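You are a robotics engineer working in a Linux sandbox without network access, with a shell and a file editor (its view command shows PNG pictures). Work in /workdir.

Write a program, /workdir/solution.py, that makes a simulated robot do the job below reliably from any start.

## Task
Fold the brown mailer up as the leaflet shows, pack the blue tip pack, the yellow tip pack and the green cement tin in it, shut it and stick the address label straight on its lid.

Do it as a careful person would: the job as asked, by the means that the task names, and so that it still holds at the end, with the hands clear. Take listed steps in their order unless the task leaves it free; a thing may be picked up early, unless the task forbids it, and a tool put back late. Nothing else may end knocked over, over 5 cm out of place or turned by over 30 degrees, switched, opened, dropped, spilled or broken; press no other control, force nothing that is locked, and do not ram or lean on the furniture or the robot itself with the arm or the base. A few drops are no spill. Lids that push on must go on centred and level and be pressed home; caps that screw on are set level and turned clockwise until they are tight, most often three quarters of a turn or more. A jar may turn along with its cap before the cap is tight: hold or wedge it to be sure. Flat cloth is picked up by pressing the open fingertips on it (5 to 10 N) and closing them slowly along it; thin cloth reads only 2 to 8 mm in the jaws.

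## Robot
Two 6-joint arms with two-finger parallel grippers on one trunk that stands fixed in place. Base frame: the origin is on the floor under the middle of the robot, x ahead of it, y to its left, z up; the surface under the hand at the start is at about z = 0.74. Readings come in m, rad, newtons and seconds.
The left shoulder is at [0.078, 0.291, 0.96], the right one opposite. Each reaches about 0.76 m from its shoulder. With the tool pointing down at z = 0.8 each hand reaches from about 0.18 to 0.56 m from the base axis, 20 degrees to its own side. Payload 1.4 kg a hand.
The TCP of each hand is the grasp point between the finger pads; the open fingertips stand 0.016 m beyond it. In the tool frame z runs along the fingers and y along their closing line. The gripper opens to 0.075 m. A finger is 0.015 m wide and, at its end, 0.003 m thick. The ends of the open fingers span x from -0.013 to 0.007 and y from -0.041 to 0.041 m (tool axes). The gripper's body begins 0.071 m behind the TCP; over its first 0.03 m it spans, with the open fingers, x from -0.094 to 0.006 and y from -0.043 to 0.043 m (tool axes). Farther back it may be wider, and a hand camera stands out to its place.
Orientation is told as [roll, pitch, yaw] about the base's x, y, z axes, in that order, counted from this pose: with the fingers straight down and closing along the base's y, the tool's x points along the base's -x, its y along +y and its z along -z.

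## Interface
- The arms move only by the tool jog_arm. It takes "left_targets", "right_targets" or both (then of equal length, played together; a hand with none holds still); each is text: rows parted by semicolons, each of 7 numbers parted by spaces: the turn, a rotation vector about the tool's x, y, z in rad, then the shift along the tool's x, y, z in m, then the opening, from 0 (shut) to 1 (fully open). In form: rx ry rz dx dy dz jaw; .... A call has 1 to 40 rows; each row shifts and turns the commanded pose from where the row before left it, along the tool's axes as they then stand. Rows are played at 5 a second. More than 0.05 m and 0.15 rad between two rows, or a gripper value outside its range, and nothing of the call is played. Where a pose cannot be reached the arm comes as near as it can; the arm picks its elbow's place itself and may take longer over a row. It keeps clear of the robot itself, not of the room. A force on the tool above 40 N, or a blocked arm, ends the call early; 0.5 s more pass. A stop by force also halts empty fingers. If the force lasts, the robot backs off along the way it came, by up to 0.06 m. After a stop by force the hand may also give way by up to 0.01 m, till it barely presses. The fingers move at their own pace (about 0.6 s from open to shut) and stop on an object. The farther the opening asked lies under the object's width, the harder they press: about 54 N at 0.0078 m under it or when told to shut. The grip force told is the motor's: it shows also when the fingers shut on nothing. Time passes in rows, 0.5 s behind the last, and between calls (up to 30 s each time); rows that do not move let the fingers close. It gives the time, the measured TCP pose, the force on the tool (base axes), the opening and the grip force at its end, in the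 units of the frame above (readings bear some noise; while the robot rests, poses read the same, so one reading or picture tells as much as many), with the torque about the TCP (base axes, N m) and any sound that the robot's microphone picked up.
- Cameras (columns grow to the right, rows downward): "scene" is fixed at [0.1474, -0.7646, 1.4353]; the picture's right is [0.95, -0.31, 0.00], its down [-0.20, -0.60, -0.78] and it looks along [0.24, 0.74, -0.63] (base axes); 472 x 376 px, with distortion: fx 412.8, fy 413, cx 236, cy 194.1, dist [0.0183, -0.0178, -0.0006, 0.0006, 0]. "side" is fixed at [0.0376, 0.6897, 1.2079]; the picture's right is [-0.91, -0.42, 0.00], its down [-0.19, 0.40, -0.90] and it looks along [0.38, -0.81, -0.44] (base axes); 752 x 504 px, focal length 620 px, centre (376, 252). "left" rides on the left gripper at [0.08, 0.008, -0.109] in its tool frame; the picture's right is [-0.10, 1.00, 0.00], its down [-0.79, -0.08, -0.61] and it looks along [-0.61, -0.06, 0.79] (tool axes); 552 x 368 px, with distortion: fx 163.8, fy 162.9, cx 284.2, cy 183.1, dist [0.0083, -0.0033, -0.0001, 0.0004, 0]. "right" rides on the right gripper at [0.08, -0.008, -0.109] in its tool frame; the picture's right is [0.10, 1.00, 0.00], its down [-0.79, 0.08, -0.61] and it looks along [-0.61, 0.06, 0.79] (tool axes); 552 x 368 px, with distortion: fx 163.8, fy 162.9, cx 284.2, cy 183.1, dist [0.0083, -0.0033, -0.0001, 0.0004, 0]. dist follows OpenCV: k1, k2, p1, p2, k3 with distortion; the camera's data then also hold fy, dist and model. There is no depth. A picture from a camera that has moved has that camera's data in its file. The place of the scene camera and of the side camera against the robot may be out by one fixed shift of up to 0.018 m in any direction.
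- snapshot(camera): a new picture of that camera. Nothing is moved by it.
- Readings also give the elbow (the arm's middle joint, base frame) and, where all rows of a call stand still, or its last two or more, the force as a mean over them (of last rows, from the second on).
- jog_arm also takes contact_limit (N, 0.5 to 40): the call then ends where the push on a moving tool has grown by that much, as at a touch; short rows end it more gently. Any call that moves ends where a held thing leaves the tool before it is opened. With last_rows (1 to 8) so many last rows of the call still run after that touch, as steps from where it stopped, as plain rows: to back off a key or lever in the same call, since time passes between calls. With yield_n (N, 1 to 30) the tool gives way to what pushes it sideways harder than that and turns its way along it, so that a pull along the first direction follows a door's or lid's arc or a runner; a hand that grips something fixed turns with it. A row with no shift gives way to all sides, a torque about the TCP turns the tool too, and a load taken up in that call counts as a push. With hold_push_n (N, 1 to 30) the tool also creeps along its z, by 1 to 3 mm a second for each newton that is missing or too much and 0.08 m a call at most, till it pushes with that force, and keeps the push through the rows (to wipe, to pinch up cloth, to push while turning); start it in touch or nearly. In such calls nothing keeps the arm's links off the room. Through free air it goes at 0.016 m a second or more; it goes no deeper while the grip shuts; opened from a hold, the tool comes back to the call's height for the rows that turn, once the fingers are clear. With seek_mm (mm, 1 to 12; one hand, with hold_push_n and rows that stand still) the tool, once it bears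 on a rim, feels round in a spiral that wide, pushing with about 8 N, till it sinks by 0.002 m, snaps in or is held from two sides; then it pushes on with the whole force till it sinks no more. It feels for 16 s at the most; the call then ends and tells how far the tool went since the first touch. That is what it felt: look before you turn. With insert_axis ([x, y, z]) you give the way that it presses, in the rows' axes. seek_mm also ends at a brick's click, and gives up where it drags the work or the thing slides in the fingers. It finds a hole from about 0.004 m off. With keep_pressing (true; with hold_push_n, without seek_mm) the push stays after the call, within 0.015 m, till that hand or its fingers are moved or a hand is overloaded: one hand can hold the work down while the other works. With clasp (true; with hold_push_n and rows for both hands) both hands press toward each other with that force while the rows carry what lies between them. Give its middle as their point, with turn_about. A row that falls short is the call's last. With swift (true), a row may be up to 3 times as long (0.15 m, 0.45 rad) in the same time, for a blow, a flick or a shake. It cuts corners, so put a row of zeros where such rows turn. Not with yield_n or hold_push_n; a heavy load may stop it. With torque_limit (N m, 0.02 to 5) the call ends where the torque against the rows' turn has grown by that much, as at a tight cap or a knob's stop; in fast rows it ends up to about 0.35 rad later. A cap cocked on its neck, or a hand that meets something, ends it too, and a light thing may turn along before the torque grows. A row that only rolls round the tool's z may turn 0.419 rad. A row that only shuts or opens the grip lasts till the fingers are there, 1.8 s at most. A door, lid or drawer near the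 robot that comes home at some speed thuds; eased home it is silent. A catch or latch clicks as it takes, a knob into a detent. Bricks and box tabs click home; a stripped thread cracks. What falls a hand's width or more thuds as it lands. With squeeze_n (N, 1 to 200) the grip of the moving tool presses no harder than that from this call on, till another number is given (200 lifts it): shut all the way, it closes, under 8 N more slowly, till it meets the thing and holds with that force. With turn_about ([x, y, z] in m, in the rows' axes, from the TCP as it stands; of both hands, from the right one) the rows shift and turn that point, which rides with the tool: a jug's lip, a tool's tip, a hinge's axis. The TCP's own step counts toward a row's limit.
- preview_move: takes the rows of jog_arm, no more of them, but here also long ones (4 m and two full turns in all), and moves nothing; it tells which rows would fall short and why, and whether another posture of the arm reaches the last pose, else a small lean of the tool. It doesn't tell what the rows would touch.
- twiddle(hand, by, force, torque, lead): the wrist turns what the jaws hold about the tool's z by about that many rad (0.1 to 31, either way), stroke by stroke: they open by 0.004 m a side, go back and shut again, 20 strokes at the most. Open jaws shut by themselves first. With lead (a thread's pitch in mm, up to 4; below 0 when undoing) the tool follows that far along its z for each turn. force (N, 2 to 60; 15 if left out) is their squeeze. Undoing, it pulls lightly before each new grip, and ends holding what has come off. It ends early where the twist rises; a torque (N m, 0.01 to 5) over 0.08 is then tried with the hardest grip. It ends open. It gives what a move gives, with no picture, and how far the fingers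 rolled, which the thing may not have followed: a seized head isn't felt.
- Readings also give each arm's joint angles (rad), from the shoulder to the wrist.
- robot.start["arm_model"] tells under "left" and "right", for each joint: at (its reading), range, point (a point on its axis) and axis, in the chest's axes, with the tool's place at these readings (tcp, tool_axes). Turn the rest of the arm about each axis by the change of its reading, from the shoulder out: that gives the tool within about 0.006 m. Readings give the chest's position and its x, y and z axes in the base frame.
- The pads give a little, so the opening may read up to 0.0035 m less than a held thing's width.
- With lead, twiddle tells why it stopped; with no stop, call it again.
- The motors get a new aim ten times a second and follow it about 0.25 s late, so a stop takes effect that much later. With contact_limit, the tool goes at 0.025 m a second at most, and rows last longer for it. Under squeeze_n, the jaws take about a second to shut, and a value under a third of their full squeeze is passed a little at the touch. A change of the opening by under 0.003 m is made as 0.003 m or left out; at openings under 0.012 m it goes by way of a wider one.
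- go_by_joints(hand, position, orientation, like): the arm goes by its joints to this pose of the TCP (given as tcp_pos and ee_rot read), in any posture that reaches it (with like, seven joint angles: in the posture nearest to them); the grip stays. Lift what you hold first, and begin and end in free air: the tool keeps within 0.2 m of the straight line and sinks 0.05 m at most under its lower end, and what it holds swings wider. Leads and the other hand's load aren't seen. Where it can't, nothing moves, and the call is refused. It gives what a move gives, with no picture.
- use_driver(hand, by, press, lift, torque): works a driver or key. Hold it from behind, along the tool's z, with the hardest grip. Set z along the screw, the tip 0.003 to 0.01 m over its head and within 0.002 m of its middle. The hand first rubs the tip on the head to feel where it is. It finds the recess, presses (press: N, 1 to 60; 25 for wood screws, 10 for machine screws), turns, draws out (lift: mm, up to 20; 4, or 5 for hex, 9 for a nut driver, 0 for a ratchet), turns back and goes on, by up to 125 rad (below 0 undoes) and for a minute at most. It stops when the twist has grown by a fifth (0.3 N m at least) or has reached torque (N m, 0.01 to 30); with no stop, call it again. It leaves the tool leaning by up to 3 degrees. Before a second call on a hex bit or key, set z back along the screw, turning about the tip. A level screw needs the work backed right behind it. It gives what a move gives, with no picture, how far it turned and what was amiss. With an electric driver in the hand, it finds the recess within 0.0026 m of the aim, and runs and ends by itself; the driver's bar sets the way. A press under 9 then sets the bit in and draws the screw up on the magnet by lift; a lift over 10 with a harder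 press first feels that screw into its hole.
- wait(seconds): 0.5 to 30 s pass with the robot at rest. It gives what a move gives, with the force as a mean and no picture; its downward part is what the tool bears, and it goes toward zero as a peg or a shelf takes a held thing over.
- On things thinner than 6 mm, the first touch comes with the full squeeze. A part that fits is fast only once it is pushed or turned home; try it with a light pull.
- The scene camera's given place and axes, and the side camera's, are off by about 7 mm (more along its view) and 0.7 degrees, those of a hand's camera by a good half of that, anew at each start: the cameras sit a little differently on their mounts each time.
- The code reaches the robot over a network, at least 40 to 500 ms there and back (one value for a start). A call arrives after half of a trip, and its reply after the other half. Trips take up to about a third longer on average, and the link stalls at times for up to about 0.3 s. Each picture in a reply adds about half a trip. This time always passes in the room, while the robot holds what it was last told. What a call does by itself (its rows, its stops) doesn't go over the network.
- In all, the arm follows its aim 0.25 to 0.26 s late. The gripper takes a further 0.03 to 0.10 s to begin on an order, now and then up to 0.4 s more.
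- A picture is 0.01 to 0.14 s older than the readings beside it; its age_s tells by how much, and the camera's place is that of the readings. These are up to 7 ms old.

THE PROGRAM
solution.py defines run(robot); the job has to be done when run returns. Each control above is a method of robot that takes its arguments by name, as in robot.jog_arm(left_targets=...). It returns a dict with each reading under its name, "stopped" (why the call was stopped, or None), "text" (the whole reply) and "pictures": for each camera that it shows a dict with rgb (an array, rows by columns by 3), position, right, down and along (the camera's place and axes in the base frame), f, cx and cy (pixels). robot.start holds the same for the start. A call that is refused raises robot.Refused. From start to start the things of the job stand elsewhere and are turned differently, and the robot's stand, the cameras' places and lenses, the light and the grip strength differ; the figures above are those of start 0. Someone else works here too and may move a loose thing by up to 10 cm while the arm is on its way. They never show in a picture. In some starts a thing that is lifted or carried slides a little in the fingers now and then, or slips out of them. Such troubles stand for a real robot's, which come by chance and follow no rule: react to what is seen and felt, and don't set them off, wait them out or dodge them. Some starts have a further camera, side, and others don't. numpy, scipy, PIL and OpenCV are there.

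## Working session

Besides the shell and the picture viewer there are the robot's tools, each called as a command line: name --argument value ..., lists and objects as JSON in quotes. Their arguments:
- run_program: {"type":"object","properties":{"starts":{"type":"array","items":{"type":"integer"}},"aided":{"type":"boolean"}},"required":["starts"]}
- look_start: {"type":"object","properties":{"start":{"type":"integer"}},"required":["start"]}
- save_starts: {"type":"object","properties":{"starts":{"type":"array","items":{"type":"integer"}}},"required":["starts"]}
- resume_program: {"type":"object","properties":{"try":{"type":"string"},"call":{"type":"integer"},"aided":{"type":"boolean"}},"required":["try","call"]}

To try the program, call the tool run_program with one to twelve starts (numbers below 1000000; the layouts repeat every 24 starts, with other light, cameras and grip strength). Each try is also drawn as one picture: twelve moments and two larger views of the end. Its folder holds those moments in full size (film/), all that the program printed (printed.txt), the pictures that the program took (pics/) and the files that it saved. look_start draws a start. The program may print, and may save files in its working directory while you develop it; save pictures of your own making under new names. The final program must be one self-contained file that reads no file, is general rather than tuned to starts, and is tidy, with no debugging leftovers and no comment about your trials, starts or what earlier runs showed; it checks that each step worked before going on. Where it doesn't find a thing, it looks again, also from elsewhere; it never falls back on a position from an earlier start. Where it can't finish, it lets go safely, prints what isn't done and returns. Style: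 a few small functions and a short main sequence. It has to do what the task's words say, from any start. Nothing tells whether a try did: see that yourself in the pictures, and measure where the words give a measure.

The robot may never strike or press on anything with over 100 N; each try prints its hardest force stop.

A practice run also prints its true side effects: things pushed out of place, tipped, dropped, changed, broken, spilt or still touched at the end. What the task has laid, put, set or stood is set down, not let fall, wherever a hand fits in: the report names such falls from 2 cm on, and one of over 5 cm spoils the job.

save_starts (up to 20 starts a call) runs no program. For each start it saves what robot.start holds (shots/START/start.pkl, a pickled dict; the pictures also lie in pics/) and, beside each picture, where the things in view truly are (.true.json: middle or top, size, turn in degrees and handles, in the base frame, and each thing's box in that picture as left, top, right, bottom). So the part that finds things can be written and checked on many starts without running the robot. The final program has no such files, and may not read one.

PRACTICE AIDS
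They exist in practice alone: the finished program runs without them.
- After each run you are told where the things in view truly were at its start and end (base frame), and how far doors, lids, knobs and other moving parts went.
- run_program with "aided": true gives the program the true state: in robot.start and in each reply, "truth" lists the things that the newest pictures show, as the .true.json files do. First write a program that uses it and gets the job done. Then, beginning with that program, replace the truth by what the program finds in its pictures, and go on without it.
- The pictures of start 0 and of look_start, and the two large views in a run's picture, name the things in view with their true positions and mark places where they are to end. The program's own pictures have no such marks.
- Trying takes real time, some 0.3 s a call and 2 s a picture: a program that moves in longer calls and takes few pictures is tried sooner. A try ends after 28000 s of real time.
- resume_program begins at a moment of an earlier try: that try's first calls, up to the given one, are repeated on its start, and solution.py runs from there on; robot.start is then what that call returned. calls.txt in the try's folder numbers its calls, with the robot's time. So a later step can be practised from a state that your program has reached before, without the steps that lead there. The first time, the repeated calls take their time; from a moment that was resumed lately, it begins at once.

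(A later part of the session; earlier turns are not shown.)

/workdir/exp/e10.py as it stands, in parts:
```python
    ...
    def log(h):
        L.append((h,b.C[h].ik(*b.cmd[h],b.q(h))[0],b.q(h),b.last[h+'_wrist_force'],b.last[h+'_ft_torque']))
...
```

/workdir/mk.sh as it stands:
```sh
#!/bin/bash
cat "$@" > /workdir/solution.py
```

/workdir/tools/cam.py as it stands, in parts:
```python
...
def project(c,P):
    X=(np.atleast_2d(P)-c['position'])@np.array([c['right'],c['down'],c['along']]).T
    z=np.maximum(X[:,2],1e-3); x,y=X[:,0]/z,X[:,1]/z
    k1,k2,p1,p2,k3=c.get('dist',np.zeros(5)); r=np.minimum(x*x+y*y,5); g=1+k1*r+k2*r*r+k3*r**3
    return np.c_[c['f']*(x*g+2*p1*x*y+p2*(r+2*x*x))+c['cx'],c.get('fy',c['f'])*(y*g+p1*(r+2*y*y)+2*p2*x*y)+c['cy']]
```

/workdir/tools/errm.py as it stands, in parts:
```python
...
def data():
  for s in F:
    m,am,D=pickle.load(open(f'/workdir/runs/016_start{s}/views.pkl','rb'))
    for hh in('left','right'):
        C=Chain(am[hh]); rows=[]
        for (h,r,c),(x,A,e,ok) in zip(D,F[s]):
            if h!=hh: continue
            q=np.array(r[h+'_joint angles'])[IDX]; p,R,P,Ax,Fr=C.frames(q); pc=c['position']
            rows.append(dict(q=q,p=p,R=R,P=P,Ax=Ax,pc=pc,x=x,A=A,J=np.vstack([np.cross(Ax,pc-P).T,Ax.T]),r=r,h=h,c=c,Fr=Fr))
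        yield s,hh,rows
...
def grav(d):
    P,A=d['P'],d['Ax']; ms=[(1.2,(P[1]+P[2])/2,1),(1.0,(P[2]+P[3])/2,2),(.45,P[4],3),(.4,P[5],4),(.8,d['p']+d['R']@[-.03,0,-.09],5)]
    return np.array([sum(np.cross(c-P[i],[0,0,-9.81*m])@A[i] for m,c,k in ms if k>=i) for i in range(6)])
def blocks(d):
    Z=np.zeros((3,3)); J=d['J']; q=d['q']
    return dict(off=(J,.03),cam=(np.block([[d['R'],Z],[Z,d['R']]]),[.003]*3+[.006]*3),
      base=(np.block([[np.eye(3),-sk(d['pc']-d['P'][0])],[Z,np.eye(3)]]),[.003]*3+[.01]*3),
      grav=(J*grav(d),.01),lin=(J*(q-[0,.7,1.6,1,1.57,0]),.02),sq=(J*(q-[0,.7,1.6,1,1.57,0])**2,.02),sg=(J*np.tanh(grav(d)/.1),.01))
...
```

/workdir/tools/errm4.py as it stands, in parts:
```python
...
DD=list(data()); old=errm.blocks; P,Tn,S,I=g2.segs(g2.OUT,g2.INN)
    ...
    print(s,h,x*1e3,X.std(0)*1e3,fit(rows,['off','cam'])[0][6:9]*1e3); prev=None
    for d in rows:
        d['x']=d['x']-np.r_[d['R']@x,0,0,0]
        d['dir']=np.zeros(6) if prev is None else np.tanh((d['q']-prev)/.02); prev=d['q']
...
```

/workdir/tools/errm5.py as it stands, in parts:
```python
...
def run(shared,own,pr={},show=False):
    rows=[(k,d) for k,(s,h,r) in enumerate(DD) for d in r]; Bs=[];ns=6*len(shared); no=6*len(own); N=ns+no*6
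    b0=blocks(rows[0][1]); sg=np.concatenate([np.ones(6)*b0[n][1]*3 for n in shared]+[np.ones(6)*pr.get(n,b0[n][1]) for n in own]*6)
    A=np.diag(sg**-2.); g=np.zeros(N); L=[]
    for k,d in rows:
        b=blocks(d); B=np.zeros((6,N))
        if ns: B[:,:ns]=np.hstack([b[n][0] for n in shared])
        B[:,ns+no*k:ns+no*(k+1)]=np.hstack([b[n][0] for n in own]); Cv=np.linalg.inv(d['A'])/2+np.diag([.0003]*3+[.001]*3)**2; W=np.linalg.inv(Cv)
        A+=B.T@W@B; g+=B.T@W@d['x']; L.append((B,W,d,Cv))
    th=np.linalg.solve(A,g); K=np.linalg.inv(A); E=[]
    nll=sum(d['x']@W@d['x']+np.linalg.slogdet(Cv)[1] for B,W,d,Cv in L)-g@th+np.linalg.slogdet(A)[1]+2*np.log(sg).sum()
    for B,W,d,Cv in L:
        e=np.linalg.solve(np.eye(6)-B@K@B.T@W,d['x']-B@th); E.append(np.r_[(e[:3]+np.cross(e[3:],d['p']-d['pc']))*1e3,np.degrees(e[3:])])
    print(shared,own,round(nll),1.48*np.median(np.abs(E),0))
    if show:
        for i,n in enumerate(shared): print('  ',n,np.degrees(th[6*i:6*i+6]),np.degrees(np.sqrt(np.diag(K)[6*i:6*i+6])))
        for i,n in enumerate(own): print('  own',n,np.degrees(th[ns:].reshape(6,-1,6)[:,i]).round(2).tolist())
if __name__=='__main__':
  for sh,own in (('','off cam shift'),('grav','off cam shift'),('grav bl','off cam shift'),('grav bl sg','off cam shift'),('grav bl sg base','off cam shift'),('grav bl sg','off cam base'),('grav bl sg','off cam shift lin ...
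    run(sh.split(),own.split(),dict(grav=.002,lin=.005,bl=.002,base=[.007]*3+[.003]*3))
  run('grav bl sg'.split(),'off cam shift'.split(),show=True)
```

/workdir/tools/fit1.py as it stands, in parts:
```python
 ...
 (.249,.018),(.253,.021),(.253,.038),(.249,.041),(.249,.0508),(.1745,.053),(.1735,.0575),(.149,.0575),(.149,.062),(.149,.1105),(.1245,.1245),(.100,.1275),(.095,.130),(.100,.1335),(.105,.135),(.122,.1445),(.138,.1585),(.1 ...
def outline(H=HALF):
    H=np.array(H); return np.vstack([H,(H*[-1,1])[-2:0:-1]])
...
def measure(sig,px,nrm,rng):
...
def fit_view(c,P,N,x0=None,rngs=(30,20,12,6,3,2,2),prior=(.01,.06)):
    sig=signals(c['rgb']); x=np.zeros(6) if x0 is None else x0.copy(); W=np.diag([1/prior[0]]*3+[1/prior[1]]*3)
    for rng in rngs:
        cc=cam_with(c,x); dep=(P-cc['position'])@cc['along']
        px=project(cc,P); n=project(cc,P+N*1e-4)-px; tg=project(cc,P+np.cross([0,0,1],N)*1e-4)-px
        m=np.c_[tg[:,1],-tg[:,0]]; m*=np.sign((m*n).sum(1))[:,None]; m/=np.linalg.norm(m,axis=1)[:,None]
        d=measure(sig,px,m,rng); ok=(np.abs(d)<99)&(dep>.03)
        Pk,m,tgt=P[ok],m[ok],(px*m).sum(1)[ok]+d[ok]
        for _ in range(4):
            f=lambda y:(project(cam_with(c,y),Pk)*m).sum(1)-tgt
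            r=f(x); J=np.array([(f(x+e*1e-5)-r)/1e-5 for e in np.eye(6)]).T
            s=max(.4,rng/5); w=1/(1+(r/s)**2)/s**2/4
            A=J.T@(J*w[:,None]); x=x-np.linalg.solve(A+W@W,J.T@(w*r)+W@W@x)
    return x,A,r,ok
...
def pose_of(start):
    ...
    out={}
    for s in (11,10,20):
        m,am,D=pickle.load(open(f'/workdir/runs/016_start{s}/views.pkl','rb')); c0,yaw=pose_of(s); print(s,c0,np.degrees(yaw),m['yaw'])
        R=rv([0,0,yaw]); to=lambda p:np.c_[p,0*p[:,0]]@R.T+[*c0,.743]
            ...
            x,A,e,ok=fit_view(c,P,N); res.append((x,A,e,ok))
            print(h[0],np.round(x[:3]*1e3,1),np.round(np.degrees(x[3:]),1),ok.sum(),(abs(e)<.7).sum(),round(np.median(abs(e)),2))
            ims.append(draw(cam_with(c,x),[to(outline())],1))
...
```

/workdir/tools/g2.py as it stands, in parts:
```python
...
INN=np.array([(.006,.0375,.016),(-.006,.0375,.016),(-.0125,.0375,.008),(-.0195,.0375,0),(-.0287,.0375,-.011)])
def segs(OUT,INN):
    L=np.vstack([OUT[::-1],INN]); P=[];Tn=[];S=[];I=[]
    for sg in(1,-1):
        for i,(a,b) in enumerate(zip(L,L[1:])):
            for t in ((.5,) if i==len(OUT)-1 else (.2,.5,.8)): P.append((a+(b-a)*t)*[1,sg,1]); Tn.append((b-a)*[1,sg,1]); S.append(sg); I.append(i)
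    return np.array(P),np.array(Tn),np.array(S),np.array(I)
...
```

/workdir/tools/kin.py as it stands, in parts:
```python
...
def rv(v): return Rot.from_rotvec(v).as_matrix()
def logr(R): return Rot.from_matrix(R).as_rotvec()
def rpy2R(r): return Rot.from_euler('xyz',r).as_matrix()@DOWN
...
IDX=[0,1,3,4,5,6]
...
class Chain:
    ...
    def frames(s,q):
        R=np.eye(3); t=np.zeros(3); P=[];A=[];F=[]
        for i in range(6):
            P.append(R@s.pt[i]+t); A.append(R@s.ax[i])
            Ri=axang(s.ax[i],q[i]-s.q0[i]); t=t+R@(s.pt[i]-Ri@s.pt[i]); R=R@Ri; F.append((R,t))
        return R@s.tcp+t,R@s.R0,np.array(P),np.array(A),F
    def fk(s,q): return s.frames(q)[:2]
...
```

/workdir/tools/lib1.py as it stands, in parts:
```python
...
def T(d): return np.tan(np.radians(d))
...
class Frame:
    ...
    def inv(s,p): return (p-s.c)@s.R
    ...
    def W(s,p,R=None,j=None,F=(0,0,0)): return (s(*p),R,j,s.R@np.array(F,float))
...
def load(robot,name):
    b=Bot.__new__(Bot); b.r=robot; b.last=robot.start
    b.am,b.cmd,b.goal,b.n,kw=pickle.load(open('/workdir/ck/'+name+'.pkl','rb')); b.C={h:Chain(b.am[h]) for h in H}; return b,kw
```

run_program --starts '[0,5,11]' --aided true

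```text
start 0: the program ran to its end; ended at 115 s after 76 calls; force stops 0; side effects: none; picture: runs/017_start0/film.png
truly, at the start (base frame, m): brown mailer middle [0.39, -0.083, 0.741], turned -34.0 degrees; blue tip pack middle [0.248, 0.186, 0.749], turned -69.0 degrees; brown mailer inside top [0.392, -0.08, 0.743], turned -34.0 degrees; yellow tip pack middle [0.379, 0.224, 0.749], turned 100.0 degrees; green cement tin middle [0.645, 0.208, 0.748], turned 44.0 degrees; address label middle [0.302, -0.386, 0.815], turned -101.0 degrees; brown mailer front wall middle [0.338, -0.16, 0.741], turned to 0.0 degrees (shut 90.0, open 0.0); brown mailer left front ear middle [0.239, -0.092, 0.741], turned to -0.0 degrees (shut 90.0, open 0.0); brown mailer left outer wall middle [0.278, -0.008, 0.741], turned to -0.0 degrees (shut 90.0, open 0.0); brown mailer left wall top middle [0.245, 0.014, 0.741], turned to 0.0 degrees (shut 90.0, open 0.0); brown mailer right front ear middle [0.439, -0.227, 0.741], turned to -0.0 degrees (shut 90.0, open 0.0); brown mailer back wall middle [0.442, -0.006, 0.741], turned to -0.0 degrees (shut 90.0, open 0.0); brown mailer left back ear middle [0.342, 0.06, 0.741], turned to 0.0 degrees (shut 90.0, open 0.0); brown mailer left lid wing middle [0.398, 0.133, 0.741], turned to 0.0 degrees (shut 90.0, open 0.0); brown mailer left inner wall middle [0.213, 0.036, 0.741], turned to 0.0 degrees (shut 90.0, open 0.0); brown mailer right outer wall middle [0.502, -0.159, 0.741], turned to -0.0 degrees (shut 90.0, open 0.0)
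truly, at the end (base frame, m): brown mailer middle [0.39, -0.083, 0.741], turned -34.0 degrees; blue tip pack middle [0.248, 0.186, 0.749], turned -69.0 degrees; brown mailer inside top [0.392, -0.08, 0.743], turned -34.0 degrees; yellow tip pack middle [0.379, 0.224, 0.749], turned 100.0 degrees; green cement tin middle [0.645, 0.208, 0.748], turned 44.0 degrees; address label middle [0.302, -0.386, 0.815], turned -101.0 degrees; brown mailer right front ear middle [0.439, -0.227, 0.741], turned to -0.0 degrees (shut 90.0, open 0.0); brown mailer right outer wall middle [0.502, -0.159, 0.741], turned to -0.0 degrees (shut 90.0, open 0.0); brown mailer front wall middle [0.338, -0.16, 0.741], turned to 0.0 degrees (shut 90.0, open 0.0); brown mailer right wall top middle [0.535, -0.181, 0.741], turned to 0.0 degrees (shut 90.0, open 0.0); brown mailer right inner wall middle [0.568, -0.203, 0.741], turned to 0.0 degrees (shut 90.0, open 0.0); brown mailer right back ear middle [0.541, -0.075, 0.741], turned to 0.0 degrees (shut 90.0, open 0.0); label feeder middle [0.328, -0.391, 0.777], turned -101.0 degrees; brown mailer back wall middle [0.442, -0.006, 0.741], turned to -0.0 degrees (shut 90.0, open 0.0); brown mailer left front ear middle [0.239, -0.092, 0.741], turned to -0.0 degrees (shut 90.0, open 0.0); brown mailer left outer wall middle [0.278, -0.008, 0.741], turned to -0.0 degrees (shut 90.0, open 0.0)
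truly, parts that move: brown mailer front wall turns from 90 (shut) to 0 (open) degrees: 0 at the start, 0 to 0 on the way, 0 at the end; brown mailer left front ear turns from 90 (shut) to 0 (open) degrees: -0 at the start, -0 to -0 on the way, -0 at the end; brown mailer left outer wall turns from 90 (shut) to 0 (open) degrees: -0 at the start, -0 to -0 on the way, -0 at the end; brown mailer left wall top turns from 90 (shut) to 0 (open) degrees: 0 at the start, 0 to 0 on the way, 0 at the end; brown mailer right front ear turns from 90 (shut) to 0 (open) degrees: -0 at the start, -0 to -0 on the way, -0 at the end; brown mailer back wall turns from 90 (shut) to 0 (open) degrees: -0 at the start, -0 to -0 on the way, -0 at the end; brown mailer left back ear turns from 90 (shut) to 0 (open) degrees: 0 at the start, 0 to 0 on the way, 0 at the end; brown mailer left lid wing turns from 90 (shut) to 0 (open) degrees: 0 at the start, 0 to 0 on the way, 0 at the end
IK left [ 0.4505 -0.0264  0.98  ] 0.0501 [ 0.7591  0.8865  0.4943  1.5291  1.5212 -1.1972]
IK left [ 0.4449 -0.0069  0.98  ] 0.0162 [ 0.7379  0.9169  0.4184  1.5359  1.5284 -1.1183]
IK right [ 0.2889 -0.0787  0.8521] 0.0107 [ 0.7668  0.0346  2.2692  0.6652  1.3632 -2.0595]
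IK right [ 0.292  -0.0801  0.8504] 0.046 [ 0.7342  0.041   2.2719  0.6796  1.3425 -2.0595]
IK right [ 0.2951 -0.0816  0.8487] 0.081 [ 0.7045  0.0493  2.2717  0.6974  1.326  -2.0595]
IK right [ 0.2981 -0.083   0.8469] 0.1155 [ 0.6777  0.0587  2.2693  0.7182  1.3139 -2.0595]
IK right [ 0.3012 -0.0844  0.8452] 0.1496 [ 0.6539  0.0686  2.2652  0.741   1.3063 -2.0595]
IK right [ 0.3043 -0.0858  0.8434] 0.1831 [ 0.633   0.0784  2.2599  0.7651  1.3031 -2.0595]
IK right [ 0.3074 -0.0872  0.8417] 0.2161 [ 0.6148  0.0876  2.254   0.7898  1.3042 -2.0595]
IK right [ 0.3105 -0.0887  0.8399] 0.2485 [ 0.5991  0.0959  2.2481  0.8142  1.3093 -2.0595]
IK right [ 0.3135 -0.0901  0.8382] 0.2803 [ 0.5858  0.1028  2.2427  0.8376  1.318  -2.0595]
IK right [ 0.3166 -0.0915  0.8364] 0.3115 [ 0.5744  0.1081  2.2383  0.8593  1.3301 -2.0595]
IK right [ 0.3197 -0.0929  0.8347] 0.3422 [ 0.5649  0.1116  2.2354  0.8787  1.345  -2.0595]
IK right [ 0.3228 -0.0944  0.8329] 0.3725 [ 0.5569  0.1129  2.2344  0.8954  1.3624 -2.0595]
IK right [ 0.3258 -0.0958  0.8312] 0.4023 [ 0.5501  0.1121  2.2359  0.9087  1.3818 -2.0595]
IK right [ 0.3289 -0.0972  0.8294] 0.4317 [ 0.5443  0.1088  2.2402  0.9185  1.4027 -2.0595]
IK right [ 0.332  -0.0986  0.8277] 0.4608 [ 0.5392  0.1031  2.2476  0.9243  1.4246 -2.0595]
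IK right [ 0.3351 -0.1001  0.8259] 0.4898 [ 0.5344  0.0949  2.2585  0.9258  1.447  -2.0595]
IK right [ 0.3382 -0.1015  0.8242] 0.5187 [ 0.5294  0.084   2.2731  0.9227  1.469  -2.0595]
IK right [ 0.3412 -0.1029  0.8224] 0.5477 [ 0.5234  0.0705  2.2922  0.9146  1.4893 -2.0595]
IK right [ 0.3443 -0.1043  0.8207] 0.5773 [ 0.5144  0.0534  2.317   0.8996  1.5049 -2.0595]
IK right [ 0.3474 -0.1058  0.8189] 0.6085 [ 0.4957  0.0275  2.3547  0.8696  1.507  -2.0595]
NOTE right hand out of reach, approached as far as the arm can: row 23 (row 23: joint 6 at its end (1 is at the shoulder); short by 0.006 m and 0.14 rad)
NOTE right hand out of reach, approached as far as the arm can: row 1 (row 1: joint 6 at its end (1 is at the shoulder); short by 0.005 m and 0.14 rad)
NOTE right hand out of reach, approached as far as the arm can: row 1 (row 1: joint 6 at its end (1 is at the shoulder); short by 0.005 m and 0.14 rad)

start 5: the program ran to its end; ended at 106 s after 76 calls; force stops 0; side effects: none; picture: runs/017_start5/film.png
truly, at the start (base frame, m): brown mailer middle [0.422, -0.038, 0.741], turned -154.0 degrees; blue tip pack middle [0.289, 0.188, 0.749], turned -139.0 degrees; brown mailer inside top [0.424, -0.041, 0.743], turned -154.0 degrees; yellow tip pack middle [0.422, 0.225, 0.749], turned -107.0 degrees; green cement tin middle [0.513, 0.22, 0.748], turned -75.0 degrees; address label middle [0.27, -0.394, 0.815], turned -78.0 degrees; brown mailer right back ear middle [0.354, -0.173, 0.741], turned to 0.0 degrees (shut 90.0, open 0.0); brown mailer right lid wing middle [0.399, -0.253, 0.741], turned to 0.0 degrees (shut 90.0, open 0.0); brown mailer right outer wall middle [0.3, -0.097, 0.741], turned to -0.0 degrees (shut 90.0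, open 0.0); brown mailer right wall top middle [0.264, -0.114, 0.741], turned to 0.0 degrees (shut 90.0, open 0.0); brown mailer back wall middle [0.462, -0.121, 0.741], turned to -0.0 degrees (shut 90.0, open 0.0); brown mailer right inner wall middle [0.229, -0.131, 0.741], turned to 0.0 degrees (shut 90.0, open 0.0); brown mailer lid middle [0.502, -0.204, 0.741], turned to -0.0 degrees (shut 90.0, open 0.0); label feeder middle [0.296, -0.389, 0.777], turned -78.0 degrees; brown mailer right front ear middle [0.274, -0.008, 0.741], turned to -0.0 degrees (shut 90.0, open 0.0); brown mailer tuck flap middle [0.541, -0.283, 0.741], turned to -0.0 degrees (shut 90.0, open 0.0)
truly, at the end (base frame, m): brown mailer middle [0.422, -0.038, 0.741], turned -154.0 degrees; blue tip pack middle [0.289, 0.188, 0.749], turned -139.0 degrees; brown mailer inside top [0.424, -0.041, 0.743], turned -154.0 degrees; yellow tip pack middle [0.422, 0.225, 0.749], turned -107.0 degrees; green cement tin middle [0.513, 0.22, 0.748], turned -75.0 degrees; address label middle [0.27, -0.394, 0.815], turned -78.0 degrees; brown mailer left outer wall middle [0.543, 0.021, 0.741], turned to -0.0 degrees (shut 90.0, open 0.0); brown mailer back wall middle [0.462, -0.121, 0.741], turned to -0.0 degrees (shut 90.0, open 0.0); brown mailer left back ear middle [0.57, -0.068, 0.741], turned to 0.0 degrees (shut 90.0, open 0.0); brown mailer left wall top middle [0.579, 0.039, 0.741], turned to 0.0 degrees (shut 90.0, open 0.0); brown mailer front wall middle [0.381, 0.046, 0.741], turned to 0.0 degrees (shut 90.0, open 0.0); brown mailer left front ear middle [0.49, 0.097, 0.741], turned to -0.0 degrees (shut 90.0, open 0.0); brown mailer left inner wall middle [0.614, 0.056, 0.741],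 turned to 0.0 degrees (shut 90.0, open 0.0); brown mailer lid middle [0.502, -0.204, 0.741], turned to -0.0 degrees (shut 90.0, open 0.0); brown mailer left lid wing middle [0.605, -0.153, 0.741], turned to 0.0 degrees (shut 90.0, open 0.0); brown mailer right back ear middle [0.354, -0.173, 0.741], turned to 0.0 degrees (shut 90.0, open 0.0)
truly, parts that move: brown mailer right back ear turns from 90 (shut) to 0 (open) degrees: 0 at the start, 0 to 0 on the way, 0 at the end; brown mailer right lid wing turns from 90 (shut) to 0 (open) degrees: 0 at the start, 0 to 0 on the way, 0 at the end; brown mailer right outer wall turns from 90 (shut) to 0 (open) degrees: -0 at the start, -0 to -0 on the way, -0 at the end; brown mailer right wall top turns from 90 (shut) to 0 (open) degrees: 0 at the start, 0 to 0 on the way, 0 at the end; brown mailer back wall turns from 90 (shut) to 0 (open) degrees: -0 at the start, -0 to -0 on the way, -0 at the end; brown mailer right inner wall turns from 90 (shut) to 0 (open) degrees: 0 at the start, 0 to 0 on the way, 0 at the end; brown mailer lid turns from 90 (shut) to 0 (open) degrees: -0 at the start, -0 to -0 on the way, -0 at the end; brown mailer right front ear turns from 90 (shut) to 0 (open) degrees: -0 at the start, -0 to -0 on the way, -0 at the end
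IK left [0.5425 0.0236 0.8503] 0.0021 [ 0.5605  1.2822  0.2399  1.4551  1.4538 -1.4999]
IK left [ 0.4508 -0.0764  0.8789] 0.0043 [ 0.8356  1.2018  0.2998  1.3424  1.766  -0.0476]
IK left [ 0.4537 -0.0769  0.8708] 0.0038 [ 0.8322  1.2326  0.27    1.3406  1.765  -0.051 ]
IK left [ 0.454  -0.0771  0.8981] 0.0137 [ 0.8321  1.0641  0.5129  1.2577  1.765  -0.0528]
IK left [ 0.4543 -0.0772  0.9254] 0.0222 [ 0.832   1.0157  0.5129  1.2965  1.7651 -0.0549]
IK left [ 0.4546 -0.0774  0.9527] 0.0306 [ 0.8319  0.9689  0.5129  1.3277  1.7653 -0.0573]
IK left [ 0.4549 -0.0775  0.98  ] 0.0367 [ 0.8319  0.9234  0.5129  1.3367  1.7657 -0.0599]
IK left [ 0.4471 -0.0486  0.98  ] 0.0262 [ 0.8016  0.9125  0.494   1.3705  1.7666 -0.0066]
IK left [ 0.4394 -0.0198  0.98  ] 0.0337 [0.768  0.8995 0.4747 1.4764 1.7664 0.0417]

start 11: the program ran to its end; ended at 110 s after 76 calls; force stops 0; side effects: none; picture: runs/017_start11/film.png
truly, at the start (base frame, m): brown mailer middle [0.421, -0.001, 0.741], turned -98.0 degrees; blue tip pack middle [0.369, 0.274, 0.749], turned -116.0 degrees; brown mailer inside top [0.425, -0.001, 0.743], turned -98.0 degrees; yellow tip pack middle [0.551, 0.285, 0.749], turned 166.0 degrees; green cement tin middle [0.632, 0.184, 0.748], turned 66.0 degrees; address label middle [0.54, -0.367, 0.815], turned -99.0 degrees; brown mailer right front ear middle [0.313, -0.107, 0.741], turned to -0.0 degrees (shut 90.0, open 0.0); brown mailer right outer wall middle [0.402, -0.135, 0.741], turned to -0.0 degrees (shut 90.0, open 0.0); brown mailer right wall top middle [0.396, -0.174, 0.741], turned to 0.0 degrees (shut 90.0, open 0.0); brown mailer right inner wall middle [0.391, -0.213, 0.741], turned to 0.0 degrees (shut 90.0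, open 0.0); brown mailer front wall middle [0.329, 0.012, 0.741], turned to -0.0 degrees (shut 90.0, open 0.0); brown mailer right back ear middle [0.495, -0.133, 0.741], turned to 0.0 degrees (shut 90.0, open 0.0); brown mailer back wall middle [0.513, -0.014, 0.741], turned to -0.0 degrees (shut 90.0, open 0.0); brown mailer left front ear middle [0.347, 0.131, 0.741], turned to -0.0 degrees (shut 90.0, open 0.0); brown mailer right lid wing middle [0.587, -0.139, 0.741], turned to 0.0 degrees (shut 90.0, open 0.0); brown mailer left outer wall middle [0.439, 0.133, 0.741], turned to -0.0 degrees (shut 90.0, open 0.0)
truly, at the end (base frame, m): brown mailer middle [0.421, -0.001, 0.741], turned -98.0 degrees; blue tip pack middle [0.369, 0.274, 0.749], turned -116.0 degrees; brown mailer inside top [0.425, -0.001, 0.743], turned -98.0 degrees; yellow tip pack middle [0.551, 0.285, 0.749], turned 166.0 degrees; green cement tin middle [0.632, 0.184, 0.748], turned 66.0 degrees; address label middle [0.54, -0.367, 0.815], turned -99.0 degrees; brown mailer front wall middle [0.329, 0.012, 0.741], turned to -0.0 degrees (shut 90.0, open 0.0); brown mailer right outer wall middle [0.402, -0.135, 0.741], turned to -0.0 degrees (shut 90.0, open 0.0); brown mailer right front ear middle [0.313, -0.107, 0.741], turned to -0.0 degrees (shut 90.0, open 0.0); brown mailer back wall middle [0.513, -0.014, 0.741], turned to -0.0 degrees (shut 90.0, open 0.0); brown mailer left front ear middle [0.347, 0.131, 0.741], turned to -0.0 degrees (shut 90.0, open 0.0); brown mailer left outer wall middle [0.439, 0.133, 0.741], turned to -0.0 degrees (shut 90.0, open 0.0); brown mailer right back ear middle [0.495, -0.133, 0.741], turned to 0.0 degrees (shut 90.0, open 0.0); brown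 mailer right wall top middle [0.396, -0.174, 0.741], turned to 0.0 degrees (shut 90.0, open 0.0); brown mailer left back ear middle [0.528, 0.105, 0.741], turned to 0.0 degrees (shut 90.0, open 0.0); brown mailer left wall top middle [0.445, 0.172, 0.741], turned to 0.0 degrees (shut 90.0, open 0.0)
truly, parts that move: brown mailer right front ear turns from 90 (shut) to 0 (open) degrees: -0 at the start, -0 to -0 on the way, -0 at the end; brown mailer right outer wall turns from 90 (shut) to 0 (open) degrees: -0 at the start, -0 to -0 on the way, -0 at the end; brown mailer right wall top turns from 90 (shut) to 0 (open) degrees: 0 at the start, 0 to 0 on the way, 0 at the end; brown mailer right inner wall turns from 90 (shut) to 0 (open) degrees: 0 at the start, 0 to 0 on the way, 0 at the end; brown mailer front wall turns from 90 (shut) to 0 (open) degrees: -0 at the start, -0 to -0 on the way, -0 at the end; brown mailer right back ear turns from 90 (shut) to 0 (open) degrees: 0 at the start, 0 to 0 on the way, 0 at the end; brown mailer back wall turns from 90 (shut) to 0 (open) degrees: -0 at the start, -0 to -0 on the way, -0 at the end; brown mailer left front ear turns from 90 (shut) to 0 (open) degrees: -0 at the start, -0 to -0 on the way, -0 at the end
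3 1.01  ] 0.0207 [-0.7221  0.4589  1.0709  1.5359  1.585  -0.7223]
IK left [0.4941 0.0569 0.94  ] 0.0179 [ 0.5244  1.0791  0.2588  1.5359  1.4671 -0.6288]
IK left [0.491  0.0587 0.9396] 0.0042 [ 0.5243  1.03    0.3579  1.5359  1.467  -0.6288]
IK right [0.3829 0.1011 0.8523] 0.0062 [ 0.8933  0.7506  1.2535  0.9605  1.3653 -2.0595]
IK right [0.3828 0.0974 0.8506] 0.038 [ 0.8758  0.7359  1.2873  0.9608  1.3459 -2.0595]
IK right [0.3828 0.0937 0.849 ] 0.0697 [ 0.8593  0.7239  1.3157  0.9664  1.3295 -2.0595]
IK right [0.3827 0.0901 0.8473] 0.1014 [ 0.8438  0.714   1.3398  0.9763  1.3165 -2.0595]
IK right [0.3827 0.0864 0.8456] 0.133 [ 0.8296  0.7054  1.3606  0.9895  1.3072 -2.0595]
IK right [0.3827 0.0827 0.8439] 0.1644 [ 0.8167  0.6976  1.3791  1.005   1.3016 -2.0595]
IK right [0.3826 0.079  0.8423] 0.1956 [ 0.805   0.6901  1.3963  1.0219  1.2999 -2.0595]
IK right [0.3826 0.0754 0.8406] 0.2265 [ 0.7947  0.6822  1.413   1.0391  1.3019 -2.0595]
IK right [0.3825 0.0717 0.8389] 0.2571 [ 0.7856  0.6737  1.43    1.0557  1.3075 -2.0595]
IK right [0.3825 0.068  0.8373] 0.2874 [ 0.7777  0.6641  1.448   1.0709  1.3164 -2.0595]
IK right [0.3824 0.0643 0.8356] 0.3173 [ 0.7709  0.653   1.4677  1.0839  1.3285 -2.0595]
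IK right [0.3824 0.0607 0.8339] 0.3468 [ 0.765   0.6402  1.4896  1.0941  1.3432 -2.0595]
IK right [0.3823 0.057  0.8322] 0.376 [ 0.7601  0.6255  1.5142  1.1008  1.3604 -2.0595]
IK right [0.3823 0.0533 0.8306] 0.4049 [ 0.7558  0.6088  1.5419  1.1037  1.3795 -2.0595]
IK right [0.3823 0.0496 0.8289] 0.4334 [ 0.7522  0.5898  1.5731  1.1023  1.4002 -2.0595]
IK right [0.3822 0.046  0.8272] 0.4618 [ 0.7489  0.5685  1.608   1.0963  1.4219 -2.0595]
IK right [0.3822 0.0423 0.8256] 0.49 [ 0.7459  0.5449  1.6467  1.0856  1.4442 -2.0595]
IK right [0.3821 0.0386 0.8239] 0.5181 [ 0.7426  0.519   1.6895  1.0699  1.4662 -2.0595]
IK right [0.3821 0.0349 0.8222] 0.5463 [ 0.7387  0.4907  1.7368  1.0486  1.4866 -2.0595]
IK right [0.382  0.0313 0.8205] 0.5749 [ 0.7327  0.4594  1.79    1.0198  1.5025 -2.0595]
IK right [0.382  0.0276 0.8189] 0.6044 [ 0.7207  0.4208  1.8569  0.9745  1.5066 -2.0595]
IK right [0.3819 0.0239 0.8172] 0.6362 [ 0.6904  0.3452  1.9847  0.8533  1.4788 -2.0595]
NOTE right hand out of reach, approached as far as the arm can: row 1 (row 1: joint 6 at its end (1 is at the shoulder); short by 0.005 m and 0.14 rad)
NOTE right hand out of reach, approached as far as the arm can: row 1 (row 1: joint 6 at its end (1 is at the shoulder); short by 0.005 m and 0.14 rad)
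```

```bash
cd /workdir/tools; python3 - <<'E'
s=open('fit1.py').read()
a=s.index('HALF=['); b=s.index('def outline')
s=s[:a]+'''HALF=[(0,-.117),(.006,-.1185),(.0105,-.123),(.012,-.13),(.0902,-.1299),(.1238,-.1254),(.1478,-.1118),(.1478,-.062),(.149,-.0582),(.1735,-.0582),(.1745,-.0541),(.2498,-.051),(.2498,-.041),(.2518,-.038),(.2518,-.021),(.2498,-.018),(.2498,.018),(.2518,.021),(.2518,.038),(.2498,.041),(.2498,.051),(.1745,.0541),(.1735,.0582),(.149,.0582),(.1478,.062),(.1478,.1118),(.1238,.1254),(.1,.1273),(.095,.13),(.1,.1335),(.1048,.1354),(.1211,.145),(.137,.1598),(.1515,.1786),(.1515,.2104),(.0894,.2325),(.0876,.2373),(.083,.239),(.0828,.2885),(.0784,.2978),(.0684,.3065),(0,.3068)]
'''+s[b:]
s=s.replace("d=measure(sig,px,m,rng); ok","side=((project(cc,P-[0,0,.003])-px)*m).sum(1); d=measure(sig,px,m,rng)+.225-.366*np.clip(side,0,1)-.18*np.clip(side-1,0,3); ok").replace("s=max(.4,rng/5)","s=max(.25,rng/8)").replace("/s**2/4","/s**2/2")
s=s.replace("for s in (11,10,20):","for s in ('016_start11','016_start10','016_start20','017_start0','017_start5','017_start11'):").replace("runs/016_start{s}/","runs/{s}/").replace("pose_of(s)","pose_of(int(s[9:]))")
s=s.replace("            print(h[0]","            if np.median(abs(e))>.2: print(h[0]")
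open('fit1.py','w').write(s)
s=open('errm.py').read().replace("runs/016_start{s}/","runs/{s}/"); open('errm.py','w').write(s)
s=open('errm4.py').read().replace("    for d in rows:\n        d['x']","    L=[l for l in pickle.load(open(f'../runs/{s}/log.pkl','rb')) if l[0]==h] if s[:3]=='017' else None\n    for i,d in enumerate(rows):\n        d['x']").replace("def blocks","""        if L:
            dq=L[3*i+1][2]-L[3*i][2]; d['dir2']=np.where(abs(dq)>.002,np.sign(dq),d['dir'])
def blocks""")
open('errm4.py','w').write(s)
s=open('errm5.py').read().replace("no*6","no*len(DD)").replace("own]*6","own]*len(DD)").replace("reshape(6,-1,6)","reshape(len(DD),-1,6)")
s=s[:s.index("if __name__")]+"""if __name__=='__main__':
  pr=dict(grav=.002,lin=.005,bl=.002,base=[.007]*3+[.015]*3)
  run('grav bl sg'.split(),'off cam base'.split(),pr,show=True)
"""
open('errm5.py','w').write(s)
E
python3 fit1.py; python3 errm5.py; cat > trk.py <<'E'
from errm import *
for s in ('017_start0','017_start5','017_start11'):
  am=pickle.load(open(f'../runs/{s}/views.pkl','rb'))[1]
  for h in('left','right'):
    L=[l for l in pickle.load(open(f'../runs/{s}/log.pkl','rb')) if l[0]==h]; C=Chain(am[h]); E=[];G=[];D=[];W=[]
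    for i in range(1,len(L)):
        if i%3==2: W.append(abs(L[i][2]-L[i-1][2])); continue
        p,R,P,Ax,_=C.frames(L[i][2]); E.append(L[i][1]-L[i][2]); G.append(grav(dict(P=P,Ax=Ax,p=p,R=R))); D.append(np.tanh((L[i][2]-L[i-1][2])/.003))
    E,G,D=map(np.array,(E,G,D)); o=[]
    for j in range(6):
        k=abs(D[:,j])>.9; A=np.c_[D[k,j],0*D[k,j]+1]; x=np.linalg.lstsq(A,E[k,j],rcond=None)[0]; o.append([*x,np.median(abs(E[k,j]-A@x))])
    print(s,h,'fric',np.array(o)[:,0]*1e3,'bias',np.array(o)[:,1]*1e3,'res',np.array(o)[:,2]*1e3,'creep',np.mean(W,0)*1e3)
E
python3 trk.py
```

```text
016_start11 [ 0.421 -0.001] -98.03175412461505 -98.0
016_start10 [ 0.342 -0.008] -79.41833185179784 -79.0
016_start20 [ 0.356 -0.052] -72.34498131608012 -72.0
017_start0 [ 0.39  -0.083] -33.95715161678171 -34.0
017_start5 [ 0.422 -0.038] -154.0 -154.0
017_start11 [ 0.421 -0.001] -98.03175412461505 -98.0
['grav', 'bl', 'sg'] ['off', 'cam', 'base'] -11833 [0.67 0.62 0.38 0.08 0.07 0.08]
   grav [ 0.    0.05 -0.01  0.29  1.28  0.35] [1.72 0.   0.01 0.02 0.25 1.68]
   bl [-0.09 -0.03 -0.01 -0.03 -0.02 -0.  ] [0.   0.   0.01 0.03 0.01 0.01]
   sg [ 0.    0.16 -0.04  0.14 -0.05 -0.01] [1.72 0.48 0.48 0.01 0.04 0.18]
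  own off [[-0.23, 0.33, -0.02, 2.82, -1.16, 0.33], [0.45, -0.22, 0.27, 1.16, 1.75, 1.99], [0.37, -0.38, 0.51, 1.02, 1.63, -0.58], [-0.36, -0.27, 0.13, -1.24, -1.57, 0.69], [0.31, -0.53, 0.31, 0.1, 0.57, -0.37], [0.02, 0.02, 0.39, -2.32, 0.62, 0.51], [-0.27, -0.19, -0.22, -4.24, -1.15, -1.77], [0.24, 0.44, -0.32, 0.96, 0.75, -0.08], [-0.37, 0.31, -0.88, 2.56, -1.28, -1.08], [0.06, 0.37, -0.4, 4.32, -0.52, 1.39], [-0.29, 0.3, 0.11, 2.83, -1.22, 0.26], [0.41, -0.01, 0.09, 1.18, 1.78, 1.69]]
  own cam [[-0.02, 0.01, -0.04, -0.03, 0.32, -0.06], [-0.02, 0.05, -0.18, 0.36, 0.2, -0.34], [0.02, 0.0, 0.02, 0.01, -0.28, 0.03], [-0.06, 0.04, -0.13, 0.38, -0.01, -0.29], [0.03, 0.03, 0.04, 0.06, -0.16, -0.22], [-0.01, 0.03, -0.1, 0.11, -0.23, -0.21], [-0.01, 0.01, -0.05, 0.54, 0.29, -0.07], [0.08, -0.01, -0.09, -0.18, -0.16, 0.08], [0.0, 0.0, -0.02, -0.18, 0.15, 0.06], [-0.05, 0.01, -0.12, -0.29, 0.29, -0.05], [-0.03, 0.0, -0.06, 0.04, 0.32, -0.07], [-0.02, 0.02, -0.12, 0.33, 0.17, -0.07]]
  own base [[0.69, 0.15, -0.09, -0.01, -1.11, 0.06], [0.33, -0.05, -0.2, 0.06, -0.88, 0.11], [0.29, -0.15, -0.04, 0.11, -0.75, -0.09], [-0.31, -0.17, -0.06, -0.04, -0.74, -0.09], [0.1, -0.01, 0.05, 0.14, -0.49, -0.08], [-0.46, -0.03, 0.04, 0.14, -0.9, 0.01], [-1.0, 0.09, 0.28, 0.05, -0.32, 0.07], [0.18, 0.05, -0.18, 0.1, -1.22, 0.06], [0.37, 0.03, -0.15, 0.08, -0.85, 0.09], [0.91, -0.31, -0.31, -0.2, -1.01, 0.02], [0.69, 0.09, -0.11, 0.03, -1.22, 0.07], [0.3, -0.07, -0.12, 0.09, -0.89, 0.1]]
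017_start0 left fric [2.74 5.53 1.11 3.39 2.32 4.07] bias [-0.31 -2.41  4.38 -0.13  0.99 -0.77] res [1.41 5.18 9.47 4.59 1.42 1.59] creep [0. 0. 0. 0. 0. 0.]
017_start0 right fric [2.08 4.01 1.34 3.07 1.8  4.66] bias [-0.13  0.14  1.07 -0.16 -0.38  1.39] res [1.88 5.04 4.95 3.51 2.01 3.22] creep [0. 0. 0. 0. 0. 0.]
017_start5 left fric [ 1.13  1.81 16.48 11.52  3.14  4.73] bias [  0.15   6.68 -15.79  12.53  -0.59  -0.89] res [ 2.23  7.21 13.2   5.85  2.1   1.26] creep [0. 0. 0. 0. 0. 0.]
017_start5 right fric [3.6  7.05 9.16 1.19 4.06 2.51] bias [ -0.34  -0.18 -10.17   4.02  -3.74  -0.45] res [2.14 2.71 8.28 4.4  1.34 3.51] creep [0. 0. 0. 0. 0. 0.]
017_start11 left fric [ 2.79  6.65  7.94 11.88  2.11  4.7 ] bias [-0.95  0.69 -7.31  9.36  0.81  0.05] res [0.91 3.34 4.95 2.75 1.49 2.07] creep [0. 0. 0. 0. 0. 0.]
017_start11 right fric [1.74 2.77 4.03 2.88 3.63 4.76] bias [-0.46  2.53  1.67 -2.76 -0.04  1.83] res [0.96 2.54 5.97 3.43 1.85 2.87] creep [0. 0. 0. 0. 0. 0.]
```

```bash
cd /workdir/tools; sed -i 's/^def segs(OUT,INN):/OUT[:,1]+=.0004; INN[:,1]+=.0004\ndef segs(OUT,INN):/' g2.py; python3 g2.py | grep -A1 '^\[[ -][0-9 ].*\] \['| head -5; python3 errm5.py | cut -c1-400 | sed -n '1p;6p'
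cat > cal11.py <<'E'
import io,contextlib
with contextlib.redirect_stdout(io.StringIO()): from errm4 import *
out={}
for st in ('11','10','20','0','5'):
  for h in('left','right'):
    rows=[d for s,hh,r in DD if s[9:]==st and hh==h for d in r]; A=np.diag(np.radians([.35,.35,.4,2.5,1.3,1.2,.6,.2,.2,.1,.3,.1,.03,.03,.03,.3,.3,.3])**-2.); g=A@np.radians([0]*10+[-.85]+[0]*7)
    for d in rows:
        b=blocks(d); B=np.hstack([b[n][0] for n in('off','base','cam')]); W=np.linalg.inv(np.linalg.inv(d['A'])+np.diag([.0004]*3+[.001]*3)**2); t=grav(d)
        x=d['x']-d['J']@np.radians(t*[0,.05,0,.29,1.0,0]+np.tanh(t/.1)*[0,0,0,.14,0,0]+d['dir2']*[-.09,-.03,0,0,0,0])
        A+=B.T@W@B; g+=B.T@W@x
    out[int(st),h]=np.linalg.solve(A,g)
    if st=='11': print(np.degrees(out[11,h]))
pickle.dump(out,open('../ck/cal.pkl','wb'))
E
python3 cal11.py
```

```text
[ 0.86  0.9  -0.45] [2.85 3.11 3.86]
 given [  80.02    7.83 -107.94] [0.61 0.54 0.21] true [  80.88    8.73 -108.39] [3.03 3.1  3.88]
['grav', 'bl', 'sg'] ['off', 'cam', 'base'] -11866 [0.66 0.64 0.38 0.08 0.07 0.08]
  own cam [[-0.07, 0.0, 0.01, -0.03, 0.32, -0.05], [-0.06, 0.05, -0.13, 0.37, 0.2, -0.34], [-0.03, 0.0, 0.07, 0.01, -0.28, 0.02], [-0.1, 0.04, -0.08, 0.37, -0.01, -0.29], [-0.01, 0.02, 0.09, 0.06, -0.16, -0.22], [-0.05, 0.03, -0.06, 0.1, -0.24, -0.21], [-0.05, 0.01, -0.0, 0.53, 0.29, -0.06], [0.04, -0.01, -0.05, -0.17, -0.16, 0.08], [-0.04, -0.0, 0.03, -0.18, 0.15, 0.06], [-0.1, 0.02, -0.07, -0.3,
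[-0.28  0.32 -0.02  2.89 -1.19  0.34  0.71  0.12 -0.15  0.01 -1.15  0.02 -0.07 -0.    0.01 -0.    0.33 -0.05]
[ 0.43  0.03  0.04  1.18  1.71  1.81  0.3  -0.04 -0.15  0.04 -0.91  0.04 -0.06  0.03 -0.08  0.35  0.2  -0.25]
```

```bash
cd /workdir/tools; sed -i 's/OUT\[:,1\]+=.0004; INN\[:,1\]+=.0004/OUT+=[-.001,.0004,0]; INN+=[-.001,.0004,0]/' g2.py; python3 cal11.py; cat > lib2.py <<'E'
import os, pickle, time
np.set_printoptions(precision=4,suppress=True,linewidth=200)
H=('left','right'); KP=np.array([80,80,80,10,10,10.]); TIP=np.array([0,0,0.016]); FRIC=np.array([2.5,4.5,4,3,2.5,4])*1e-3
rad=np.radians
def unit(v): v=np.array(v,float); return v/np.linalg.norm(v)
def notes(r):
    return ' // '.join(l for l in r['text'].split('\n') if l and not l.startswith(('t:','left_','right_','chest','left joints','right joints','stops so far')))
def truth(r,name):
    for t in r.get('truth',[]):
        if t['name']==name: return t
def angles(r):
    return {''.join(w[0] for w in t['name'][13:].split()):t['now'] for t in r.get('truth',[]) if 'now' in t}
def mm(v): return np.round(np.array(v)*1e3,1).tolist()
def ori(z,x):
    z=unit(z); x=np.array(x,float); x=unit(x-z*(x@z)); return np.array([x,np.cross(z,x),z]).T
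def rot(axis,deg): return rv(unit(axis)*rad(deg))
class G:
    "goal: tool point pt at p, axes R, jaw opening (m), force F on the work"
    def __init__(s,p,R,jaw=0,F=(0,0,0),pt=TIP): s.p=np.array(p,float); s.R=R; s.jaw=jaw; s.F=np.array(F,float); s.pt=np.array(pt,float)
    def but(s,**k): return G(**{**s.__dict__,**k})
    def by(s,d,**k): return s.but(p=s.p+d,**k)
    def at(s,pt): return s.but(p=s.p+s.R@(np.array(pt)-s.pt),pt=pt)
    def moved(s,R,t): return s.but(p=R@s.p+t,R=R@s.R,F=R@s.F)
    def turned(s,o,axis,deg): R=rot(axis,deg); return s.moved(R,o-R@o)
class Arm(Chain):
    def __init__(s,m,e): super().__init__(m); s.e=e
    def true(s,q,F=np.zeros(3),pt=TIP):
        p,R,P,A,_=s.frames(q); c=np.array([(P[1]+P[2])/2,(P[2]+P[3])/2,P[4],P[5],p+R@[-.03,0,-.09]]); w=np.array([1.2,1,.45,.4,.8])*9.81
        t=np.array([np.cross((w[max(i-1,0):,None]*(c[max(i-1,0):]-P[i])).sum(0),[0,0,-1])@A[i] for i in range(6)])-np.cross(A,p+R@pt-P)@F
        p,R,P,A,_=s.frames(q+s.e[:6]+rad(t*[.05,.05,.02,.29,.6,0]+np.tanh(t/.1)*[0,0,0,.14,0,0]))
        B=rv(s.e[9:12]); o=s.pt[0]
        return B@(p+R@pt-o)+o+s.e[6:9],B@R,(P-o)@B.T+o+s.e[6:9],A@B.T
    def solve(s,g,q,n=30):
        for _ in range(n):
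            p,R,P,A=s.true(q,g.F,g.pt); e=np.r_[g.p-p,.2*logr(g.R@R.T)]; J=np.vstack([np.cross(A,p-P).T,.2*A.T])
            if np.linalg.norm(e)<1e-4: break
            d=J.T@np.linalg.solve(J@J.T+3e-5*np.eye(6),e); q=np.clip(q+d*min(1,.4/abs(d).max()),s.rng[:,0]+.01,s.rng[:,1]-.01)
        return q,np.linalg.norm(e),J[:3].T@g.F/KP
class Bot:
    def __init__(s,robot,start,ck=None):
        s.r=robot; s.last=robot.start; cal=pickle.load(open('/workdir/ck/cal.pkl','rb'))
        if ck: s.am,s.cmd,goal,s.n,s.M=pickle.load(open('/workdir/ck/'+ck+'.pkl','rb'))
        else: s.am=robot.start['arm_model']; s.n=0; s.sync(); s.see()
        s.C={h:Arm(s.am[h],cal[start,h]) for h in H}
        s.goal={h:G(**goal[h]) if ck else G(*s.C[h].true(s.q(h))[:2],s.last[h+'_width']) for h in H}
    def see(s):
        t=truth(s.last,'brown mailer')
        if t: s.M=rot([0,0,1],t['yaw']),np.array([*t['centre'][:2],.74])
        return t and (t['centre'],t['yaw'],t['tilt'])
    def sync(s): s.cmd={h:(np.array(s.last[h+'_tcp_pos']),rpy2R(s.last[h+'_ee_rot'])) for h in H}
    def q(s,h): return np.array(s.last[h+'_joint angles'])[IDX]
    def where(s,h):
        g=s.goal[h]; p,R=s.C[h].true(s.q(h),g.F,g.pt)[:2]; return (p-s.M[1])@s.M[0],np.degrees(logr(R@g.R.T)@s.M[0])
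    def tell(s,h): p,r=s.where(h); return '%s %s %s F%s'%(h[0],mm(p),r.round(1).tolist(),(np.array(s.last[h+'_wrist_force'])@s.M[0]).round().tolist())
    def path(s,h,wps,step,rstep,free):
        g=s.goal[h]; C=s.C[h]; q,_,d=C.solve(g,s.q(h)); out=[]; sg=np.zeros(6)
        for w in wps:
            w=w.moved(*s.M); g=g.at(w.pt)
            if free:
                q1,e,_=min((C.solve(w,np.r_[q[:5],a],60) for a in(q[5],-1.3,1.3)),key=lambda t:round(t[1],3)); assert e<2e-3,('IK',h,w.p,q1)
                n=int(abs(q1-q).max()/.11)+1; out+=[(q+(q1-q)*i/n+d*(1-i/n),w.jaw) for i in range(1,n+1)]; q=q1; d=0
            else:
                r=logr(g.R.T@w.R); n=max(1,int(np.ceil(max(np.linalg.norm(w.p-g.p)/step,np.linalg.norm(r)/rstep,np.linalg.norm(w.F-g.F)/6)-1e-6)))
                for k in np.arange(1,n+1)/n:
                    q1,e,d=C.solve(w.but(p=g.p+(w.p-g.p)*k,R=g.R@rv(r*k),F=g.F+(w.F-g.F)*k),q); assert e<3e-3,('IK',h,w.p,q1)
                    sg=np.where(abs(q1-q)>5e-4,np.sign(q1-q),sg); q=q1; out.append((q+d+FRIC*sg,w.jaw))
            g=w
        s.goal[h]=g; fine=[]; p0,R0=s.cmd[h]
        for q,j in out:
            p,R=C.fk(np.clip(q,*C.rng.T)); d=logr(R0.T@R); n=int(max(np.linalg.norm(p-p0)/0.048,np.linalg.norm(d)/0.145))+1
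            fine+=[(p0+(p-p0)*i/n,R0@rv(d*i/n),min(1,j/.075)) for i in range(1,n+1)]; p0,R0=p,R
        return fine
    def call(s,name,**kw):
        r=getattr(s.r,name)(**kw); s.n+=1
        if 't' in r: s.last=r
        return r
    def snap(s,*cams):
        a={}
        for c in cams: a.update(angles(s.call('snapshot',camera=c)))
        return {k:v for k,v in a.items() if abs(v)>.05}
    def g(s,h): R,t=s.M; return s.goal[h].moved(R.T,-R.T@t)
    def go(s,left=None,right=None,step=0.03,rstep=0.1,free=False,**kw):
        paths={h:s.path(h,w if type(w)==list else [w],step,rstep,free) for h,w in (('left',left),('right',right)) if w}
        n=max(len(v) for v in paths.values())
        for k in range(0,n,40):
            a={}
            for h,v in paths.items():
                rows=[]
                for i in range(k,min(n,k+40)):
                    p,R,j=v[min(i,len(v)-1)]; p0,R0=s.cmd[h]
                    rows.append(' '.join('%.5f'%x for x in np.r_[logr(R0.T@R),R0.T@(p-p0),j])); s.cmd[h]=(p,R)
                a[h+'_targets']=';'.join(rows)
            r=s.call('jog_arm',**a,**kw)
            if notes(r): print('NOTE',notes(r)[:160])
            if r['stopped'] or 'out of reach' in r['text']:
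                s.sync()
                if not kw: raise SystemExit
                break
        return s.last
    def save(s,name):
        pickle.dump((s.am,s.cmd,{h:g.__dict__ for h,g in s.goal.items()},s.n,s.M),open('/workdir/ck/'+name+'.pkl','wb')); print('CK',name,s.n)
U,V,Z=np.eye(3)
E
cd ..; cat > exp/e11.py <<'E'
def run(robot):
    b=Bot(robot,11)
    hold=G([-.135,0,.003],ori([.6,0,-1],-U)); W=.075; pt=lambda R:np.array([0,-W/2*np.sign(R[1,1]),.016])
    R0=ori(-Z,U); lift=G([.05,-.134,0],rot(U,6)@R0,W,pt=pt(R0))
    b.go(hold.by([0,0,.08]),lift.by([0,0,.08]),free=True)
    b.go(hold); b.go(hold.but(F=[0,0,-18])); print(b.tell('left')); b.save('h')
    o=np.array([0,-.0563,.0015])
    for lean,push,ang,n in((6,6,24,4),(6,12,24,4),(6,3,24,4),(12,6,24,4),(4,6,24,2)):
        g=lift.but(R=rot(U,lean)@R0)
        b.go(right=[g.by([0,0,.01])]); b.go(right=[g,g.but(F=[0,0,-3])],step=.004); s1=b.tell('right')
        g=g.by([0,.004,0],F=[0,push+3,-3]); b.go(right=[g,g]); s2=b.tell('right')
        g=g.but(F=[0,push,0]); b.go(right=[g.turned(o,-U,ang*(i+1)/n) for i in range(n)],rstep=1)
        a=b.snap('side'); print(lean,push,s1,'|',s2,'|',b.tell('right'),a)
        b.go(right=b.g('right').by([0,-.02,.01],F=[0,0,0])); print('   rest',b.snap('side'),b.see())
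        b.go(right=lift.by([0,-.005,.03]))
E
./mk.sh tools/kin.py tools/lib2.py exp/e11.py
```

```text
[-0.28  0.32 -0.02  2.89 -1.19  0.35  0.71  0.12 -0.15  0.01 -1.15  0.02 -0.02  0.    0.01 -0.    0.33 -0.04]
[ 0.43  0.03  0.05  1.18  1.71  1.83  0.3  -0.04 -0.16  0.04 -0.91  0.04 -0.01  0.03 -0.08  0.35  0.21 -0.26]
```

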